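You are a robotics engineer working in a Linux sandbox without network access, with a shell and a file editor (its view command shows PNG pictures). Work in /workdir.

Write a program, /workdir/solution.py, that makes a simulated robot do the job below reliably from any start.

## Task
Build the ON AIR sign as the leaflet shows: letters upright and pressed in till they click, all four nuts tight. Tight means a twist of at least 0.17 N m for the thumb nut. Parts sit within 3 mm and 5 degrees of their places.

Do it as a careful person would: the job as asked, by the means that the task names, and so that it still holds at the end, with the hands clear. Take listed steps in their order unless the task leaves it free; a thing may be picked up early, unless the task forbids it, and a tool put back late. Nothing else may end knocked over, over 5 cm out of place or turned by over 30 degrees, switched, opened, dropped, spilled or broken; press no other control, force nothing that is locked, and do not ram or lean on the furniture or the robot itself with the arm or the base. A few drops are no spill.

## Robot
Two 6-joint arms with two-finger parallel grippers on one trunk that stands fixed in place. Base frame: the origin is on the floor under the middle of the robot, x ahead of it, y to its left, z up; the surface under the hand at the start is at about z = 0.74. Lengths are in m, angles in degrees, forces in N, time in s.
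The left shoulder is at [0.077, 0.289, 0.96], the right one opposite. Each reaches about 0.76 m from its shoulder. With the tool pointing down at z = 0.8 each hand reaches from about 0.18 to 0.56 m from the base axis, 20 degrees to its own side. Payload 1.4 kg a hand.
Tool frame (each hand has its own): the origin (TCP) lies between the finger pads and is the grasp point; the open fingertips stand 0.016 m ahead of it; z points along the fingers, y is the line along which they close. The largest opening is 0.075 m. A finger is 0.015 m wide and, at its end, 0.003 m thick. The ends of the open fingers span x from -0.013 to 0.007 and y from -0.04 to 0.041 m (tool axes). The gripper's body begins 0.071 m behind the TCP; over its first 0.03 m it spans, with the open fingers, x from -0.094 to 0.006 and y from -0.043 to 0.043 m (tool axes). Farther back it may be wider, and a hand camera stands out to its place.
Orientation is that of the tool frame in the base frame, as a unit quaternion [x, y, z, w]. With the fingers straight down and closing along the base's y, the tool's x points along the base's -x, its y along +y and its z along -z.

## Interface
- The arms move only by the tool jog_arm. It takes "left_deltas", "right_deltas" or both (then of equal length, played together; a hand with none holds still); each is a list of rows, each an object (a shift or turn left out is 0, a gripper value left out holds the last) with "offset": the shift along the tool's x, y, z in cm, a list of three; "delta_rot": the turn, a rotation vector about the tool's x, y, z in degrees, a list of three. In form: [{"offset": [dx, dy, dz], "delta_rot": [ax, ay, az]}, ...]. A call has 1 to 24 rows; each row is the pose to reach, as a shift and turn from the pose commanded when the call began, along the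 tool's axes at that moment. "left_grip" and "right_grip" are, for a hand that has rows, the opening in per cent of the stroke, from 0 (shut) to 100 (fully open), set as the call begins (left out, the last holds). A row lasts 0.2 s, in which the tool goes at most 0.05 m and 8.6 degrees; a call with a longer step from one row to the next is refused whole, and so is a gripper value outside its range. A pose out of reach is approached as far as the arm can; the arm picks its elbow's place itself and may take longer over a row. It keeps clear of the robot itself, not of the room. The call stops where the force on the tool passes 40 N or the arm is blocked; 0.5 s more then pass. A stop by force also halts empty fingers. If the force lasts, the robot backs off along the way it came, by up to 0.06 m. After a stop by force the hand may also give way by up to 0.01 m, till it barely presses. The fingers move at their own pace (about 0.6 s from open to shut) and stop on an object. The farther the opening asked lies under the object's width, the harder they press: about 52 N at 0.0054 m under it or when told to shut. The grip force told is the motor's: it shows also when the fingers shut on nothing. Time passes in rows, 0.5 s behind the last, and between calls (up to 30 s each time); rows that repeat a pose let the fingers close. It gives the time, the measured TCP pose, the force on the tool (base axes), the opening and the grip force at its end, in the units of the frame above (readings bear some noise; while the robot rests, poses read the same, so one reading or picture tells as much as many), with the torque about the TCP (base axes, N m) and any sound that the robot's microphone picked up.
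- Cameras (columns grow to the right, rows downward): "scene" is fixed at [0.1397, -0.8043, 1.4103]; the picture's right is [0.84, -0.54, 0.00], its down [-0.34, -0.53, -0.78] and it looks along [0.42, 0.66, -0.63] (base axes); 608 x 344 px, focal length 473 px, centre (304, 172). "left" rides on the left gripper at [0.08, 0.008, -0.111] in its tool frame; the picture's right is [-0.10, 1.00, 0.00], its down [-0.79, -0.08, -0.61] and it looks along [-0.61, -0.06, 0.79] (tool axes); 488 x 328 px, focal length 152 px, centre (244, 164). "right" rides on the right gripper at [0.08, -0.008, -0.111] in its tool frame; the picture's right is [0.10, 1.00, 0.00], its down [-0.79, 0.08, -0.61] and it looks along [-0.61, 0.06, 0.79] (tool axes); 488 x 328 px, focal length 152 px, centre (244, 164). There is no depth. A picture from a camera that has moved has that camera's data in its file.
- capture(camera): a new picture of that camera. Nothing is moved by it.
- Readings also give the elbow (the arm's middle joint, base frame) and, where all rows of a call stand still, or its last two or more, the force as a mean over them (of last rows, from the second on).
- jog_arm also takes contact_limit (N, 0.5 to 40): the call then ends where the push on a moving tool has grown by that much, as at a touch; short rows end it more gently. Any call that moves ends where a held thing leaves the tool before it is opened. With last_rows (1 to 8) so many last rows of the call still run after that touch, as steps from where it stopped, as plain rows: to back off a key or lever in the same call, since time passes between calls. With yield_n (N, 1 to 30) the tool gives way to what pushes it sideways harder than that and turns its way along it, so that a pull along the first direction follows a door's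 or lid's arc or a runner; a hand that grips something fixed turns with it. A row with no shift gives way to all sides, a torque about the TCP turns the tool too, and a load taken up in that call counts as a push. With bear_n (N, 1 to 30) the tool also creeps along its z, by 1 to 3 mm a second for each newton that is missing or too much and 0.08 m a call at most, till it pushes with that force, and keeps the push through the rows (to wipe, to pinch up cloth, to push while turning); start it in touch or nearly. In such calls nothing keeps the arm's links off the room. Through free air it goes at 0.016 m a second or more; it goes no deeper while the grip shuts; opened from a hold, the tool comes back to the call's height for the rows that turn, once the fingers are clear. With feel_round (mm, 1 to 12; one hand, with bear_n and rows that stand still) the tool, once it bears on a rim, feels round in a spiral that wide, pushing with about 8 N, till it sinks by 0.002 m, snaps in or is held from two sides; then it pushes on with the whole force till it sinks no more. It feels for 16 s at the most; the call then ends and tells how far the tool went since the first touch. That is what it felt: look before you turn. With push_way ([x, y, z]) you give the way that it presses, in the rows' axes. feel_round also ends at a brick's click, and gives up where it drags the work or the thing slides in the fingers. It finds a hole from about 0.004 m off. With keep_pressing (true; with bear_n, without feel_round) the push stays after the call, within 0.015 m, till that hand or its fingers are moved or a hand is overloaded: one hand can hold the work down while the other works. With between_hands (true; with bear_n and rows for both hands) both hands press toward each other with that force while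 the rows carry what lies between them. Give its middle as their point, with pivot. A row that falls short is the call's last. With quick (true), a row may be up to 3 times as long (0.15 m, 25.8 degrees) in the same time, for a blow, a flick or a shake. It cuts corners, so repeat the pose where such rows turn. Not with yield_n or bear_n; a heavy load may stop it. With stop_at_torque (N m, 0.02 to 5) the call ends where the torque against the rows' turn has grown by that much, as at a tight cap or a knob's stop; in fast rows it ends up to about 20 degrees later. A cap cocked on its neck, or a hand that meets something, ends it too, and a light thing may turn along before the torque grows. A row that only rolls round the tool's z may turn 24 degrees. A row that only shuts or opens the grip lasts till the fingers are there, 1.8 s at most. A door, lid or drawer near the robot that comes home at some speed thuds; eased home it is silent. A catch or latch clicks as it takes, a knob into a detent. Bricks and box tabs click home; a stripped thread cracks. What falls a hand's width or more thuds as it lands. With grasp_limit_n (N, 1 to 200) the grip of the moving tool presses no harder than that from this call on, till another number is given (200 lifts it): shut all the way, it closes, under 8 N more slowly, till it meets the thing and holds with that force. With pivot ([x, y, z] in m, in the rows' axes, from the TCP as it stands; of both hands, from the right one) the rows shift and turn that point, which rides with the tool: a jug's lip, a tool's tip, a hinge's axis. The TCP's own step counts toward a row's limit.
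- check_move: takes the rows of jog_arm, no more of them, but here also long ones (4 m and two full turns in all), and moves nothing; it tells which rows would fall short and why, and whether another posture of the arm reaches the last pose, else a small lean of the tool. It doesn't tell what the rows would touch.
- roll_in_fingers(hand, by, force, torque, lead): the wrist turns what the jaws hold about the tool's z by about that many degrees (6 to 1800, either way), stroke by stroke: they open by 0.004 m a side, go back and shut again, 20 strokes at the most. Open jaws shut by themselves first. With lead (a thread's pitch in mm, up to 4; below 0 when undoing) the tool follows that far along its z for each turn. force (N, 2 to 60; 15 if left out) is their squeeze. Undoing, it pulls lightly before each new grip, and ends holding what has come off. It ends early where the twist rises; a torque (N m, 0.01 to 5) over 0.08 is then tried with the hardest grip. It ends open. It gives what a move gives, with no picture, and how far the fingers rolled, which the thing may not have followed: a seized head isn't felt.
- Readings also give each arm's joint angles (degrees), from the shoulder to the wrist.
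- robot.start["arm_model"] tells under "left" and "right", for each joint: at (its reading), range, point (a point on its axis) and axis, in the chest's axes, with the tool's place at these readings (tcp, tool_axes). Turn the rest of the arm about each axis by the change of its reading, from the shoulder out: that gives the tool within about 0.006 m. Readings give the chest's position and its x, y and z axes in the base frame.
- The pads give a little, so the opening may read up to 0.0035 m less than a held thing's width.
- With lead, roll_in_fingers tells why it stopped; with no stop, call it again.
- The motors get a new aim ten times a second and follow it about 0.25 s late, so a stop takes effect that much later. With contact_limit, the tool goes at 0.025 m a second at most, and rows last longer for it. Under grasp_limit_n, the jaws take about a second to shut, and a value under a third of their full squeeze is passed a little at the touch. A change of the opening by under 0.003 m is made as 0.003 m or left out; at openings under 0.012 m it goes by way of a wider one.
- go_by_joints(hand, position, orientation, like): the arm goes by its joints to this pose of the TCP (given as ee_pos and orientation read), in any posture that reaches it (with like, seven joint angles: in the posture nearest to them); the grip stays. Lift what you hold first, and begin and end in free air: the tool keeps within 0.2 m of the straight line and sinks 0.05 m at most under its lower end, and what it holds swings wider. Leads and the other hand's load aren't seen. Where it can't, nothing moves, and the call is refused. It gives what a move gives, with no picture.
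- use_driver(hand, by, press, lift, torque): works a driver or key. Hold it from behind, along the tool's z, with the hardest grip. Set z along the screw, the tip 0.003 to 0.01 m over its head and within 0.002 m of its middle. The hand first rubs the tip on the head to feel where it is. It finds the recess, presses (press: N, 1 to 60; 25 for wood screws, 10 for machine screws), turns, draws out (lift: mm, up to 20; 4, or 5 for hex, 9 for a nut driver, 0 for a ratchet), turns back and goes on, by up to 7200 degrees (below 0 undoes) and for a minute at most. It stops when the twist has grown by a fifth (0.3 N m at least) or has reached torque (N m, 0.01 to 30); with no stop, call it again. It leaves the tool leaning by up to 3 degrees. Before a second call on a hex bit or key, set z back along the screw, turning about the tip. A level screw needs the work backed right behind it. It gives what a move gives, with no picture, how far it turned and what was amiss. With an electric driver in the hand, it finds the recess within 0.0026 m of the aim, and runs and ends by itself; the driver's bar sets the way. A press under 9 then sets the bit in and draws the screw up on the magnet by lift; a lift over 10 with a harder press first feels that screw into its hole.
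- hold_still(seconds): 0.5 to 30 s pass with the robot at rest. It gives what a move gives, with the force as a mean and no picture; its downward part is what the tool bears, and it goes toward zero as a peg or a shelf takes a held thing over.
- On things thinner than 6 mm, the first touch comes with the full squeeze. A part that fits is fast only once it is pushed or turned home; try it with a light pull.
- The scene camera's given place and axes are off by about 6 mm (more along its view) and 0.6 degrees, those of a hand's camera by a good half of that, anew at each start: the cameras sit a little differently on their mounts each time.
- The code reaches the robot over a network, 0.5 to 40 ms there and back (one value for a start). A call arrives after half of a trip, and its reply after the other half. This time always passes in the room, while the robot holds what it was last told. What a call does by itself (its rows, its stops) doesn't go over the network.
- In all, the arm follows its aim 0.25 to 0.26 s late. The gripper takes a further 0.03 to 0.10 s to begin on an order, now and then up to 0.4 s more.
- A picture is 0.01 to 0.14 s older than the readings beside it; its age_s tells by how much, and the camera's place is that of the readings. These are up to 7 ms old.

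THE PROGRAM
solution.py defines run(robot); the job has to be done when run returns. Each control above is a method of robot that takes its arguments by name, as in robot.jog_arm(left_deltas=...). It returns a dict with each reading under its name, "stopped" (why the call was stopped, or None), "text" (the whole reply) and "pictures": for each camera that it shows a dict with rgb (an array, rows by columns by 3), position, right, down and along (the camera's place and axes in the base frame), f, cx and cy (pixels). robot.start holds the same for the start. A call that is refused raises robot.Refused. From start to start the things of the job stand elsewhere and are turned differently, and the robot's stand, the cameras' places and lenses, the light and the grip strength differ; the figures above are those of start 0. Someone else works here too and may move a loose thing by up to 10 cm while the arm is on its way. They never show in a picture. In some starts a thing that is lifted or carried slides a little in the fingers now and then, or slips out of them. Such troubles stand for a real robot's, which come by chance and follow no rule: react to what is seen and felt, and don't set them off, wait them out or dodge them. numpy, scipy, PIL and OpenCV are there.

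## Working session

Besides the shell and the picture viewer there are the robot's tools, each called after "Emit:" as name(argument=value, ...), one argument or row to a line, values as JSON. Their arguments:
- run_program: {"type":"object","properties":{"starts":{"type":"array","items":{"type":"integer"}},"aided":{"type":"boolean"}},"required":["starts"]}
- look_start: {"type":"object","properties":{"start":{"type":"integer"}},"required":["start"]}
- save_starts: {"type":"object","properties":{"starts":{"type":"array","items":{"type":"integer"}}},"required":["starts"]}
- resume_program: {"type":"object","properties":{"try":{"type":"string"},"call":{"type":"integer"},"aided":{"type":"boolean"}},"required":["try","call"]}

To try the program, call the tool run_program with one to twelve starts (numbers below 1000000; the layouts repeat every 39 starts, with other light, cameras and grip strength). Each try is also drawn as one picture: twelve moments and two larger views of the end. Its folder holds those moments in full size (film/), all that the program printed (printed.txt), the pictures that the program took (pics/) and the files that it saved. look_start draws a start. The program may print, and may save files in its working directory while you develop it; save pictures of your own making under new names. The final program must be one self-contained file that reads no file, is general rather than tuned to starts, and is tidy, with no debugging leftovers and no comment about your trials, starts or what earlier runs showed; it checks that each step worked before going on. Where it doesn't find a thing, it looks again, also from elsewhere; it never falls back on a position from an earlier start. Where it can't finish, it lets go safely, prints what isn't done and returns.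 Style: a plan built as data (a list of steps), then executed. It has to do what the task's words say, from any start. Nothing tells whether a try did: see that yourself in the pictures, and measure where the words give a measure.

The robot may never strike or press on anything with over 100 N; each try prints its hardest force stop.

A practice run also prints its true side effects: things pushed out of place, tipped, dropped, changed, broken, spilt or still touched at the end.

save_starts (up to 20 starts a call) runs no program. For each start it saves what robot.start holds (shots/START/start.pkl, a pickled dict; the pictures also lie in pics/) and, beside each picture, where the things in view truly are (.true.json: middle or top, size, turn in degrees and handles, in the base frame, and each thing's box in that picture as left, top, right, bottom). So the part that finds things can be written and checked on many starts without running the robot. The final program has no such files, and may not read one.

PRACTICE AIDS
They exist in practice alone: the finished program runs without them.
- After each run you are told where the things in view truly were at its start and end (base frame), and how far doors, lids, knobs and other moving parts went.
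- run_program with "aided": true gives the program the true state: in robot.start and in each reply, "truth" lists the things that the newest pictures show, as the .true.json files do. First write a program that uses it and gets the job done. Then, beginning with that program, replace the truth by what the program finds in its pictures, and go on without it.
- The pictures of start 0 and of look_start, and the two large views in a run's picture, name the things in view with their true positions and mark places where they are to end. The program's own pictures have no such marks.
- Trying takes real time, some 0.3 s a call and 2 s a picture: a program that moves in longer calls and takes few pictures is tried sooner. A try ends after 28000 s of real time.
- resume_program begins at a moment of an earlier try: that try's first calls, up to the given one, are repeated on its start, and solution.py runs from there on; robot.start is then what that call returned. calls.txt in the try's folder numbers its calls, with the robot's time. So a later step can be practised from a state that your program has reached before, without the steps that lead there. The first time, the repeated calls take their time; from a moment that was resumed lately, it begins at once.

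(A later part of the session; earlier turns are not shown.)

Emit:
run_program(
  starts=[2,3,5,6,7,8,9,21],
  aided=true,
)

```text
start 2: the program ran to its end; ended at 754 s after 500 calls; force stops 0; side effects: none; picture: runs/054_start2/film.png
truly, at the start (base frame, m): sign case middle [0.357, -0.099, 0.768], turned -91.0 degrees; spacer sleeve middle [0.252, 0.036, 0.75], turned 129.0 degrees; spacer sleeve middle [0.264, -0.202, 0.75], turned 138.0 degrees; spacer sleeve middle [0.193, -0.105, 0.75], turned 35.0 degrees; spacer sleeve middle [0.379, -0.425, 0.75], turned 100.0 degrees; clear cover middle [0.462, -0.104, 0.802], turned -88.0 degrees; red letter tile middle [0.44, 0.135, 0.749], turned 80.0 degrees; orange letter tile middle [0.27, 0.259, 0.749], turned 10.0 degrees; yellow letter tile middle [0.455, 0.251, 0.749], turned -43.0 degrees; green letter tile middle [0.343, 0.355, 0.749], turned -18.0 degrees; blue letter tile middle [0.241, 0.161, 0.749], turned -20.0 degrees; thumb nut middle [0.365, -0.369, 0.747], turned 90.0 degrees; thumb nut middle [0.442, -0.441, 0.747], turned -174.0 degrees; thumb nut middle [0.531, 0.001, 0.747], turned -157.0 degrees; thumb nut middle [0.298, -0.387, 0.747], turned 173.0 degrees; cover stand middle [0.462, -0.104, 0.752], turned -88.0 degrees
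truly, at the end (base frame, m): sign case middle [0.357, -0.098, 0.768], turned -91.0 degrees; spacer sleeve middle [0.396, 0.062, 0.771], turned 111.0 degrees; spacer sleeve middle [0.389, -0.262, 0.771], turned 33.0 degrees; spacer sleeve middle [0.193, -0.105, 0.75], turned 35.0 degrees; spacer sleeve middle [0.325, 0.065, 0.771], turned -157.0 degrees; clear cover middle [0.462, -0.104, 0.802], turned -88.0 degrees; red letter tile middle [0.359, 0.017, 0.766], turned -91.0 degrees; orange letter tile middle [0.358, -0.035, 0.766], turned -92.0 degrees; yellow letter tile middle [0.356, -0.11, 0.766], turned -91.0 degrees; green letter tile middle [0.355, -0.162, 0.766], turned -91.0 degrees; blue letter tile middle [0.354, -0.214, 0.766], turned -92.0 degrees; thumb nut middle [0.365, -0.369, 0.747], turned 90.0 degrees; thumb nut middle [0.442, -0.441, 0.747], turned -174.0 degrees; thumb nut middle [0.531, 0.001, 0.747], turned -157.0 degrees; thumb nut middle [0.298, -0.387, 0.747], turned 173.0 degrees; cover stand middle [0.462, -0.104, 0.752], turned -88.0 degrees
Setback (put a sleeve on stud 4): the sleeve is not where it was
solution.py:114: RuntimeWarning: invalid value encountered in divide
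  directions.append(np.tile((b - a) / norm(b - a), (count, 1)))
Setback (put a sleeve on stud 4): the sleeve is not where it was
Setback (put a sleeve on stud 4): the sleeve is not where it was
Setback (put a sleeve on stud 4): no sleeve is to be seen
Setback (put a sleeve on stud 4): no sleeve is to be seen
Not done: put a sleeve on stud 4; lay the cover over the studs; tighten a nut on stud 1; tighten a nut on stud 2; tighten a nut on stud 3; tighten a nut on stud 4

start 3: the program ran to its end; ended at 1249 s after 911 calls; force stops 1, the hardest at 40 N; side effects: none; picture: runs/054_start3/film.png
truly, at the start (base frame, m): sign case middle [0.423, -0.025, 0.768], turned -91.0 degrees; spacer sleeve middle [0.233, -0.291, 0.75], turned -80.0 degrees; spacer sleeve middle [0.261, 0.003, 0.75], turned -177.0 degrees; spacer sleeve middle [0.286, -0.18, 0.75], turned 30.0 degrees; spacer sleeve middle [0.468, -0.377, 0.75], turned -15.0 degrees; clear cover middle [0.525, 0.0, 0.802], turned -90.0 degrees; red letter tile middle [0.35, 0.224, 0.749], turned -48.0 degrees; orange letter tile middle [0.583, 0.276, 0.749], turned 84.0 degrees; yellow letter tile middle [0.369, 0.372, 0.749], turned -163.0 degrees; green letter tile middle [0.314, 0.05, 0.749], turned -165.0 degrees; blue letter tile middle [0.302, 0.137, 0.749], turned 29.0 degrees; thumb nut middle [0.595, 0.055, 0.747], turned -147.0 degrees; thumb nut middle [0.317, -0.021, 0.747], turned 33.0 degrees; thumb nut middle [0.377, -0.357, 0.747], turned -171.0 degrees; thumb nut middle [0.51, -0.27, 0.747], turned 73.0 degrees; cover stand middle [0.525, 0.0, 0.752], turned -90.0 degrees
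truly, at the end (base frame, m): sign case middle [0.423, -0.025, 0.768], turned -91.0 degrees; spacer sleeve middle [0.383, -0.187, 0.771], turned -145.0 degrees; spacer sleeve middle [0.462, 0.136, 0.771], turned 156.0 degrees; spacer sleeve middle [0.39, 0.137, 0.771], turned -70.0 degrees; spacer sleeve middle [0.454, -0.188, 0.771], turned 84.0 degrees; clear cover middle [0.422, -0.026, 0.783], turned -91.0 degrees; red letter tile middle [0.425, 0.091, 0.766], turned -91.0 degrees; orange letter tile middle [0.424, 0.039, 0.766], turned 89.0 degrees; yellow letter tile middle [0.422, -0.037, 0.766], turned -91.0 degrees; green letter tile middle [0.421, -0.089, 0.766], turned -91.0 degrees; blue letter tile middle [0.42, -0.141, 0.766], turned -91.0 degrees; thumb nut middle [0.383, -0.186, 0.799], turned -178.0 degrees; thumb nut middle [0.462, 0.136, 0.799], turned 94.0 degrees; thumb nut middle [0.39, 0.138, 0.799], turned 141.0 degrees; thumb nut middle [0.455, -0.188, 0.799], turned 79.0 degrees
Setback (press in the letter O): the arm was stopped on its way
Setback (press in the letter R): the R does not go onto its place
Setback (put a sleeve on stud 2): the arm was stopped on its way
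Setback (tighten a nut on stud 4): the nut is not where it was
The sign is built.

start 5: the program ran to its end; ended at 987 s after 679 calls; force stops 0; side effects: none; picture: runs/054_start5/film.png
truly, at the start (base frame, m): sign case middle [0.355, -0.085, 0.768], turned -87.0 degrees; spacer sleeve middle [0.185, -0.357, 0.75], turned -55.0 degrees; spacer sleeve middle [0.237, -0.344, 0.75], turned 5.0 degrees; spacer sleeve middle [0.19, -0.13, 0.75], turned 160.0 degrees; spacer sleeve middle [0.556, -0.248, 0.75], turned 165.0 degrees; clear cover middle [0.473, -0.083, 0.802], turned -89.0 degrees; red letter tile middle [0.215, -0.033, 0.749], turned -60.0 degrees; orange letter tile middle [0.536, 0.082, 0.749], turned 179.0 degrees; yellow letter tile middle [0.557, -0.107, 0.749], turned 3.0 degrees; green letter tile middle [0.313, 0.272, 0.749], turned 175.0 degrees; blue letter tile middle [0.22, 0.138, 0.749], turned -139.0 degrees; thumb nut middle [0.346, -0.352, 0.747], turned 165.0 degrees; thumb nut middle [0.369, -0.445, 0.747], turned -30.0 degrees; thumb nut middle [0.298, -0.353, 0.747], turned 9.0 degrees; thumb nut middle [0.48, -0.383, 0.747], turned -158.0 degrees; cover stand middle [0.473, -0.083, 0.752], turned -89.0 degrees
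truly, at the end (base frame, m): sign case middle [0.355, -0.085, 0.768], turned -87.0 degrees; spacer sleeve middle [0.185, -0.357, 0.75], turned -55.0 degrees; spacer sleeve middle [0.237, -0.344, 0.75], turned 5.0 degrees; spacer sleeve middle [0.19, -0.13, 0.75], turned 160.0 degrees; spacer sleeve middle [0.556, -0.248, 0.75], turned 165.0 degrees; clear cover middle [0.473, -0.083, 0.802], turned -89.0 degrees; red letter tile middle [0.348, 0.031, 0.766], turned -87.0 degrees; orange letter tile middle [0.351, -0.021, 0.766], turned 94.0 degrees; yellow letter tile middle [0.355, -0.097, 0.766], turned -87.0 degrees; green letter tile middle [0.358, -0.149, 0.766], turned 93.0 degrees; blue letter tile middle [0.24, 0.06, 0.75], turned 89.0 degrees; thumb nut middle [0.346, -0.352, 0.747], turned 165.0 degrees; thumb nut middle [0.369, -0.445, 0.747], turned -30.0 degrees; thumb nut middle [0.298, -0.353, 0.747], turned 9.0 degrees; thumb nut middle [0.48, -0.383, 0.747], turned -158.0 degrees; cover stand middle [0.473, -0.083, 0.752], turned -89.0 degrees
Setback (press in the letter N): the N cannot be taken so
Setback (press in the letter I): the I does not go onto its place
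Setback (press in the letter R): the arm does not come to its place
Setback (press in the letter R): nothing was felt where something should be
Setback (press in the letter R): nothing was felt where something should be
Setback (press in the letter R): nothing was felt where something should be
Setback (press in the letter R): nothing was felt where something should be
Not done: press in the letter R; put a sleeve on stud 1; put a sleeve on stud 2; put a sleeve on stud 3; put a sleeve on stud 4; lay the cover over the studs; tighten a nut on stud 1; tighten a nut on stud 2; tighten a nut on stud 3; tighten a nut on stud 4

start 6: the program ran to its end; ended at 1427 s after 1055 calls; force stops 0; side effects: none; picture: runs/054_start6/film.png
truly, at the start (base frame, m): sign case middle [0.453, -0.069, 0.768], turned 90.0 degrees; spacer sleeve middle [0.545, -0.456, 0.75], turned 99.0 degrees; spacer sleeve middle [0.4, -0.367, 0.75], turned 163.0 degrees; spacer sleeve middle [0.696, -0.186, 0.75], turned -4.0 degrees; spacer sleeve middle [0.583, -0.366, 0.75], turned -130.0 degrees; clear cover middle [0.651, 0.046, 0.802], turned -87.0 degrees; red letter tile middle [0.667, 0.309, 0.749], turned -179.0 degrees; orange letter tile middle [0.447, 0.434, 0.749], turned -59.0 degrees; yellow letter tile middle [0.355, 0.187, 0.749], turned 156.0 degrees; green letter tile middle [0.469, 0.267, 0.749], turned 146.0 degrees; blue letter tile middle [0.358, 0.296, 0.749], turned 66.0 degrees; thumb nut middle [0.541, -0.315, 0.747], turned 63.0 degrees; thumb nut middle [0.447, -0.301, 0.747], turned 137.0 degrees; thumb nut middle [0.59, -0.221, 0.747], turned -22.0 degrees; thumb nut middle [0.701, -0.134, 0.747], turned -140.0 degrees; cover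 stand middle [0.651, 0.046, 0.752], turned -87.0 degrees
truly, at the end (base frame, m): sign case middle [0.453, -0.069, 0.768], turned 90.0 degrees; spacer sleeve middle [0.489, -0.231, 0.771], turned 47.0 degrees; spacer sleeve middle [0.418, -0.231, 0.771], turned 175.0 degrees; spacer sleeve middle [0.487, 0.093, 0.771], turned 83.0 degrees; spacer sleeve middle [0.417, 0.093, 0.771], turned -69.0 degrees; clear cover middle [0.453, -0.068, 0.783], turned -90.0 degrees; red letter tile middle [0.454, -0.185, 0.766], turned 90.0 degrees; orange letter tile middle [0.453, -0.133, 0.766], turned -90.0 degrees; yellow letter tile middle [0.453, -0.057, 0.766], turned 91.0 degrees; green letter tile middle [0.453, -0.005, 0.766], turned 90.0 degrees; blue letter tile middle [0.452, 0.047, 0.766], turned 90.0 degrees; thumb nut middle [0.415, 0.092, 0.793], turned -27.0 degrees; thumb nut middle [0.418, -0.232, 0.799], turned 151.0 degrees; thumb nut middle [0.488, 0.093, 0.799], turned -97.0 degrees
Setback (tighten a nut on stud 2): the arm was stopped on its way
Setback (tighten a nut on stud 2): the nut does not go onto its place
Setback (tighten a nut on stud 2): the nut is not where it was
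Setback (tighten a nut on stud 3): the nut is not where it was
solution.py:114: RuntimeWarning: invalid value encountered in divide
  directions.append(np.tile((b - a) / norm(b - a), (count, 1)))
Setback (tighten a nut on stud 3): the nut is not where it was
The sign is built.

start 7: the program ran to its end; ended at 1039 s after 708 calls; force stops 0; side effects: none; picture: runs/054_start7/film.png
truly, at the start (base frame, m): sign case middle [0.44, 0.043, 0.768], turned -90.0 degrees; spacer sleeve middle [0.486, -0.289, 0.75], turned 101.0 degrees; spacer sleeve middle [0.33, -0.009, 0.75], turned 38.0 degrees; spacer sleeve middle [0.285, -0.011, 0.75], turned 138.0 degrees; spacer sleeve middle [0.484, -0.211, 0.75], turned 142.0 degrees; clear cover middle [0.571, 0.011, 0.802], turned -86.0 degrees; red letter tile middle [0.38, 0.374, 0.749], turned 121.0 degrees; orange letter tile middle [0.308, 0.266, 0.749], turned -38.0 degrees; yellow letter tile middle [0.702, 0.243, 0.749], turned -28.0 degrees; green letter tile middle [0.328, 0.123, 0.749], turned -117.0 degrees; blue letter tile middle [0.519, 0.276, 0.749], turned 150.0 degrees; thumb nut middle [0.584, -0.381, 0.747], turned 166.0 degrees; thumb nut middle [0.275, -0.088, 0.747], turned -159.0 degrees; thumb nut middle [0.288, -0.255, 0.747], turned 27.0 degrees; thumb nut middle [0.371, -0.166, 0.747], turned -174.0 degrees; cover stand middle [0.571, 0.011, 0.752], turned -86.0 degrees
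truly, at the end (base frame, m): sign case middle [0.44, 0.043, 0.768], turned -90.0 degrees; spacer sleeve middle [0.402, -0.118, 0.771], turned 162.0 degrees; spacer sleeve middle [0.475, 0.205, 0.771], turned 127.0 degrees; spacer sleeve middle [0.474, -0.119, 0.771], turned -123.0 degrees; clear cover middle [0.439, 0.042, 0.783], turned -90.0 degrees; red letter tile middle [0.44, 0.159, 0.766], turned 90.0 degrees; orange letter tile middle [0.44, 0.107, 0.766], turned -90.0 degrees; yellow letter tile middle [0.44, 0.031, 0.766], turned -90.0 degrees; green letter tile middle [0.439, -0.021, 0.766], turned -90.0 degrees; blue letter tile middle [0.439, -0.073, 0.766], turned -90.0 degrees; thumb nut middle [0.584, -0.381, 0.747], turned 166.0 degrees; thumb nut middle [0.476, 0.205, 0.799], turned -128.0 degrees; thumb nut middle [0.288, -0.255, 0.747], turned 27.0 degrees; thumb nut middle [0.371, -0.166, 0.747], turned -174.0 degrees
Setback (put a sleeve on stud 3): the sleeve is not where it was
Setback (tighten a nut on stud 2): the nut is not where it was
Setback (tighten a nut on stud 2): the nut is not where it was
Setback (tighten a nut on stud 2): the nut is not where it was
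Setback (tighten a nut on stud 2): the nut is not where it was
Setback (tighten a nut on stud 2): the nut is not where it was
Not done: tighten a nut on stud 2; tighten a nut on stud 3; tighten a nut on stud 4

start 8: the program ran to its end; ended at 1176 s after 829 calls; force stops 0; side effects: none; picture: runs/054_start8/film.png
truly, at the start (base frame, m): sign case middle [0.401, -0.079, 0.768], turned -90.0 degrees; spacer sleeve middle [0.51, -0.416, 0.75], turned -167.0 degrees; spacer sleeve middle [0.409, -0.298, 0.75], turned -166.0 degrees; spacer sleeve middle [0.584, -0.259, 0.75], turned 115.0 degrees; spacer sleeve middle [0.226, -0.041, 0.75], turned -143.0 degrees; clear cover middle [0.514, 0.013, 0.802], turned -86.0 degrees; red letter tile middle [0.558, 0.289, 0.749], turned 123.0 degrees; orange letter tile middle [0.341, 0.268, 0.749], turned -107.0 degrees; yellow letter tile middle [0.286, 0.015, 0.749], turned 87.0 degrees; green letter tile middle [0.592, 0.044, 0.749], turned 5.0 degrees; blue letter tile middle [0.422, 0.182, 0.749], turned 25.0 degrees; thumb nut middle [0.198, -0.112, 0.747], turned -124.0 degrees; thumb nut middle [0.327, -0.429, 0.747], turned -82.0 degrees; thumb nut middle [0.264, -0.262, 0.747], turned 53.0 degrees; thumb nut middle [0.278, -0.063, 0.747], turned 168.0 degrees; cover stand middle [0.514, 0.013, 0.752], turned -86.0 degrees
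truly, at the end (base frame, m): sign case middle [0.402, -0.079, 0.768], turned -90.0 degrees; spacer sleeve middle [0.365, 0.082, 0.771], turned -172.0 degrees; spacer sleeve middle [0.437, -0.241, 0.771], turned -161.0 degrees; spacer sleeve middle [0.366, -0.241, 0.771], turned -144.0 degrees; spacer sleeve middle [0.438, 0.083, 0.771], turned -157.0 degrees; clear cover middle [0.403, -0.078, 0.783], turned -90.0 degrees; red letter tile middle [0.401, 0.037, 0.766], turned 90.0 degrees; orange letter tile middle [0.401, -0.015, 0.766], turned 90.0 degrees; yellow letter tile middle [0.402, -0.091, 0.766], turned -90.0 degrees; green letter tile middle [0.402, -0.143, 0.766], turned 90.0 degrees; blue letter tile middle [0.402, -0.195, 0.766], turned -90.0 degrees; thumb nut middle [0.198, -0.112, 0.747], turned -124.0 degrees; thumb nut middle [0.365, 0.083, 0.799], turned -82.0 degrees; thumb nut middle [0.438, -0.241, 0.799], turned 22.0 degrees; thumb nut middle [0.437, 0.083, 0.799], turned -162.0 degrees
Setback (press in the letter I): the arm does not come to its place
Setback (tighten a nut on stud 4): no nut is to be seen
Setback (tighten a nut on stud 4): no nut is to be seen
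Setback (tighten a nut on stud 4): no nut is to be seen
Setback (tighten a nut on stud 4): the nut is not where it was
Setback (tighten a nut on stud 4): the nut is not where it was
Not done: tighten a nut on stud 4

start 9: the program ran to its end; ended at 1067 s after 756 calls; force stops 2, the hardest at 40 N; side effects: none; picture: runs/054_start9/film.png
truly, at the start (base frame, m): sign case middle [0.426, -0.118, 0.768], turned -90.0 degrees; spacer sleeve middle [0.497, -0.473, 0.75], turned -176.0 degrees; spacer sleeve middle [0.308, -0.23, 0.75], turned 129.0 degrees; spacer sleeve middle [0.44, -0.391, 0.75], turned -98.0 degrees; spacer sleeve middle [0.325, -0.355, 0.75], turned -9.0 degrees; clear cover middle [0.581, -0.168, 0.802], turned -91.0 degrees; red letter tile middle [0.587, 0.172, 0.749], turned -142.0 degrees; orange letter tile middle [0.36, 0.124, 0.749], turned 126.0 degrees; yellow letter tile middle [0.307, -0.023, 0.749], turned 65.0 degrees; green letter tile middle [0.337, 0.268, 0.749], turned -148.0 degrees; blue letter tile middle [0.498, 0.135, 0.749], turned 103.0 degrees; thumb nut middle [0.371, -0.477, 0.747], turned -56.0 degrees; thumb nut middle [0.637, -0.362, 0.747], turned -43.0 degrees; thumb nut middle [0.294, -0.404, 0.747], turned 103.0 degrees; thumb nut middle [0.461, -0.586, 0.747], turned 154.0 degrees; cover stand middle [0.581, -0.168, 0.752], turned -91.0 degrees
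truly, at the end (base frame, m): sign case middle [0.408, -0.116, 0.768], turned -83.0 degrees; spacer sleeve middle [0.463, -0.273, 0.771], turned -106.0 degrees; spacer sleeve middle [0.353, 0.041, 0.791], turned -170.0 degrees; spacer sleeve middle [0.425, 0.048, 0.771], turned -130.0 degrees; spacer sleeve middle [0.353, 0.041, 0.771], turned 69.0 degrees; clear cover middle [0.581, -0.168, 0.802], turned -91.0 degrees; red letter tile middle [0.395, -0.001, 0.766], turned -84.0 degrees; orange letter tile middle [0.401, -0.052, 0.766], turned -84.0 degrees; yellow letter tile middle [0.41, -0.128, 0.766], turned -83.0 degrees; green letter tile middle [0.416, -0.18, 0.766], turned -83.0 degrees; blue letter tile middle [0.421, -0.231, 0.766], turned -83.0 degrees; thumb nut middle [0.371, -0.477, 0.747], turned -56.0 degrees; thumb nut middle [0.637, -0.362, 0.747], turned -43.0 degrees; thumb nut middle [0.294, -0.404, 0.747], turned 103.0 degrees; thumb nut middle [0.461, -0.586, 0.747], turned 154.0 degrees; cover stand middle [0.581, -0.168, 0.752], turned -91.0 degrees
Setback (press in the letter O): the O is not where it was
Setback (put a sleeve on stud 2): nothing was felt where something should be
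Setback (put a sleeve on stud 4): no sleeve can be reached
Setback (put a sleeve on stud 4): no sleeve can be reached
Setback (put a sleeve on stud 4): no sleeve can be reached
Setback (put a sleeve on stud 4): no sleeve can be reached
Setback (put a sleeve on stud 4): no sleeve can be reached
Not done: put a sleeve on stud 4; lay the cover over the studs; tighten a nut on stud 1; tighten a nut on stud 2; tighten a nut on stud 3; tighten a nut on stud 4

start 21: the program ran to its end; ended at 1948 s after 1317 calls; force stops 0; side effects: none; picture: runs/054_start21/film.png
truly, at the start (base frame, m): sign case middle [0.525, 0.054, 0.768], turned -90.0 degrees; spacer sleeve middle [0.524, -0.168, 0.75], turned 24.0 degrees; spacer sleeve middle [0.35, -0.171, 0.75], turned 48.0 degrees; spacer sleeve middle [0.668, -0.238, 0.75], turned 23.0 degrees; spacer sleeve middle [0.384, -0.024, 0.75], turned 43.0 degrees; clear cover middle [0.653, 0.049, 0.802], turned -75.0 degrees; red letter tile middle [0.418, 0.438, 0.749], turned -31.0 degrees; orange letter tile middle [0.637, 0.359, 0.749], turned 158.0 degrees; yellow letter tile middle [0.407, 0.089, 0.749], turned -62.0 degrees; green letter tile middle [0.52, 0.337, 0.749], turned 53.0 degrees; blue letter tile middle [0.386, 0.241, 0.749], turned 142.0 degrees; thumb nut middle [0.521, -0.219, 0.747], turned -156.0 degrees; thumb nut middle [0.434, -0.29, 0.747], turned -105.0 degrees; thumb nut middle [0.422, -0.099, 0.747], turned 88.0 degrees; thumb nut middle [0.515, -0.286, 0.747], turned -61.0 degrees; cover stand middle [0.653, 0.049, 0.752], turned -75.0 degrees
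truly, at the end (base frame, m): sign case middle [0.524, 0.054, 0.768], turned -90.0 degrees; spacer sleeve middle [0.559, -0.108, 0.771], turned -63.0 degrees; spacer sleeve middle [0.487, 0.217, 0.771], turned 112.0 degrees; spacer sleeve middle [0.488, -0.108, 0.771], turned 23.0 degrees; spacer sleeve middle [0.56, 0.217, 0.771], turned 36.0 degrees; clear cover middle [0.524, 0.055, 0.783], turned -90.0 degrees; red letter tile middle [0.524, 0.17, 0.766], turned -90.0 degrees; orange letter tile middle [0.524, 0.118, 0.766], turned 90.0 degrees; yellow letter tile middle [0.524, 0.042, 0.766], turned -90.0 degrees; green letter tile middle [0.524, -0.01, 0.766], turned -90.0 degrees; blue letter tile middle [0.524, -0.062, 0.766], turned -90.0 degrees; thumb nut middle [0.488, 0.216, 0.799], turned -92.0 degrees; thumb nut middle [0.488, -0.108, 0.799], turned -109.0 degrees; thumb nut middle [0.56, 0.216, 0.793], turned 101.0 degrees; thumb nut middle [0.56, -0.108, 0.793], turned -174.0 degrees
Setback (put a sleeve on stud 1): the sleeve is not where it was
The sign is built.
```

```bash
cd /workdir && ls && wc -l src/*.py && cat st.sh sl.sh && ./st.sh 8
```

```text
D.pkl
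FE.pkl
S.pkl
__pycache__
a1.py
build.py
c0.py
c1.py
c2.py
c3.py
c4.py
c5.py
c6.py
c7.py
c8.py
c9.py
cl.sh
core.py
dbg.py
dev.py
e1.py
e2.py
e3.py
e4.py
e5.py
e6.py
ed.py
f1.py
g0.py
g1.py
g2.py
g3.py
g4.py
g5.py
g6.py
k0.py
kin.py
lay.py
lg.sh
mkshots.py
mont.py
n1.py
n2.py
pic.py
pics
q1.py
q2.py
q3.py
q4.py
r1.py
r2.py
r3.py
r4.py
r5.py
rp.py
runs
s0.py
shots
sim.py
sl.sh
solution.py
src
src_052
st.sh
start0
t1.py
t2.py
t3.py
t4.py
t5.py
t6.py
tab.py
v
x1.py
x2.py
x3.py
x4.py
x5.py
x6.py
x7.py
x8.py
x9.py
xc.py
xl.py
xr.py
xs.py
z1.py
z10.py
z11.py
z12.py
z13.py
z14.py
z15.py
z2.py
z3.py
z4.py
z5.py
z6.py
z7.py
z8.py
z9.py
   263 src/a_geometry.py
   468 src/b_vision.py
   227 src/c_arm.py
   164 src/d_bench.py
   140 src/e_route.py
   488 src/f_hands.py
   230 src/g_cover.py
    48 src/h_steps.py
    81 src/i_nuts.py
    43 src/z_plan.py
  2152 total
#!/bin/bash
# st.sh N : step summary of the last N runs
for R in $(ls -d runs/* | tail -${1:-1}); do echo "## $R $(stat -c %y $R/solution.py | cut -c12-16)..$(stat -c %y $R/log.txt | cut -c12-16)"; grep "=====\|SETBACK\|DRAG_WAY\|COVERWAY\|SEE_STRAYS \[(\|TURNING\|Error\|stopped\|thud\|crack" $R/log.txt | sed 's/=====STEP \([0-9]*\) .*/[\1]/; s/ [0-9.]* jog_.*stopped/ stopped/; s/; the commanded.*//; s/carry_out //g; s/ g / /g; s/run //g; s/([0-9.]*s)//; s/array//g; s/SETBACK/!/; s/ in row [0-9]*//' | tr -s ' ' | cut -c1-170 | tr '\n' ' '; echo; done
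#!/bin/bash
# sl.sh run from to : log between two calls
R=runs/$1; [ -d $R ] || R=$(ls -d runs/$1* | tail -1)
awk -v a=$2 -v b=$3 '/^  #/{n=substr($1,2)+0} n>=a&&n<=b' $R/log.txt | sed "s/{'grasp_limit_n': \([0-9]*\), '[a-z]*_grip': \([0-9]*\)[^}]*}/G\1,\2/; s/ jog_//; s/; the commanded.*//; s/carry_out //g; s/ T [-0-9.]*//; s/([0-9.]*s)//" | tr -s ' ' | awk '/capture/{printf "(pic %s) ",$3;next}{print}' | cut -c1-${4:-200}
## runs/054_start2 02:04..02:14
[0] [1] [2] [3] [4] [5] [6] [7] [8] [9] ! the sleeve is not where it was < fit_sleeve fetch pick find DRAG_WAY ('sleeve', ([ 0.75, -0.17]), 'right', 'tilt 49', ([-27.72, -11.48]))  ! the sleeve is not where it was < fit_sleeve fetch drag find DRAG_WAY ('sleeve', ([ 0.75, -0.14]), 'right', 'tilt 49', ([-27.72, -11.48]))  ! the sleeve is not where it was < fit_sleeve fetch drag find ! no sleeve is to be seen < fit_sleeve fetch ! no sleeve is to be seen < fit_sleeve fetch 
## runs/054_start21 02:04..02:33
[0] [1] [2] [3] [4] [5] [6] ! the sleeve is not where it was < fit_sleeve fetch pick find [7] [8] [9] [10] COVERWAY left [-80. -42.7 0. 52.38 90.73 90.73] 0 [11] TURNING left 21 pitch 10 [12] TURNING left 21 pitch 0 [13] TURNING right 17 pitch 17 [14] TURNING right 21 pitch 0 
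## runs/054_start3 02:04..02:19
[0] [1]  #51 stopped (left hand): the held thing left the tool ! the arm was stopped on its way < fit_letter lower travel go SEE_STRAYS [('O', ([435.71, 88.35, 756.55]), 'lean 6')]  [2] [3] [4] [5] ! the R does not go onto its place < fit_letter lower [6] [7]  #550 stopped (left hand): the held thing left the tool ! the arm was stopped on its way < fit_sleeve lower travel go [8] [9]  #660 stopped (right hand): the force on the tool passed its limit at 40 N (the readings are from after the stop) [10] COVERWAY right [-20. -46.72 0. -87.75 -23.51 23.51] 4 [11] TURNING left 21 pitch 0 [12] TURNING left 21 pitch 0 [13] TURNING right 21 pitch 0 [14] ! the nut is not where it was < fit_nut fetch pick find TURNING right 21 pitch 0 
## runs/054_start5 02:04..02:16
[0] [1] [2] ! the N cannot be taken so < pick find <lambda> twin_for [3] [4] ! the I does not go onto its place < fit_letter lower [5] ! the arm does not come to its place < fetch pick take ! nothing was felt where something should be < fetch pick touch_down ! nothing was felt where something should be < fetch pick touch_down ! nothing was felt where something should be < fetch pick touch_down ! nothing was felt where something should be < fetch pick touch_down 
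## runs/054_start6 02:04..02:22
[0] [1] [2] [3] [4] [5] [6] [7] [8] [9] [10] COVERWAY left [-20. -46.72 0. 29.58 110.4 110.4 ] 25 [11] TURNING right 21 pitch 0 [12]  #654 stopped (right hand): the held thing left the tool ! the arm was stopped on its way < fit_nut lower travel go ! the nut does not go onto its place < fit_nut lower ! the nut is not where it was < fit_nut fetch pick find TURNING right 21 pitch 0 [13] ! the nut is not where it was < fit_nut fetch pick find ! the nut is not where it was < fit_nut fetch pick find TURNING left 21 pitch 0 [14] TURNING left 21 pitch 0 
## runs/054_start7 02:04..02:17
[0] [1] [2] [3] [4] [5] [6] [7] [8] ! the sleeve is not where it was < fit_sleeve fetch pick find [9] [10] COVERWAY right [ 20. -46.72 0. -87.75 -23.51 23.51] 12 [11] TURNING left 21 pitch 0 [12] ! the nut is not where it was < fit_nut fetch pick find ! the nut is not where it was < fit_nut fetch pick find ! the nut is not where it was < fit_nut fetch pick find ! the nut is not where it was < fit_nut fetch pick find ! the nut is not where it was < fit_nut fetch pick find 
## runs/054_start8 02:04..02:18
[0] [1] [2] [3] [4] ! the arm does not come to its place < fetch pick take [5] [6] [7] [8] [9] [10] COVERWAY left [ 0. -46.72 0. 29.58 110.4 110.4 ] 0 [11] TURNING left 21 pitch 0 [12] TURNING left 21 pitch 0 [13] TURNING right 21 pitch 0 [14] ! no nut is to be seen < fit_nut fetch ! no nut is to be seen < fit_nut fetch ! no nut is to be seen < fit_nut fetch ! the nut is not where it was < fit_nut fetch pick find ! the nut is not where it was < fit_nut fetch pick find 
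## runs/054_start9 02:04..02:18
[0] [1] ! the O is not where it was < fit_letter fetch pick find [2] [3] [4]  #322 stopped (left hand): the force on the tool passed its limit at 40 N (the readings are from after the stop) [5] [6] [7] ! nothing was felt where something should be < fit_sleeve lower touch_down  #551 stopped (right hand): the force on the tool passed its limit at 40 N (the readings are from after the stop) [8] [9] DRAG_WAY ('sleeve', ([0.37, 0.05]))  ! no sleeve can be reached < fit_sleeve fetch DRAG_WAY ('sleeve', ([0.37, 0.05]))  ! no sleeve can be reached < fit_sleeve fetch DRAG_WAY ('sleeve', ([0.37, 0.05]))  ! no sleeve can be reached < fit_sleeve fetch DRAG_WAY ('sleeve', ([0.37, 0.05]))  ! no sleeve can be reached < fit_sleeve fetch DRAG_WAY ('sleeve', ([0.37, 0.05]))  ! no sleeve can be reached < fit_sleeve fetch 
```

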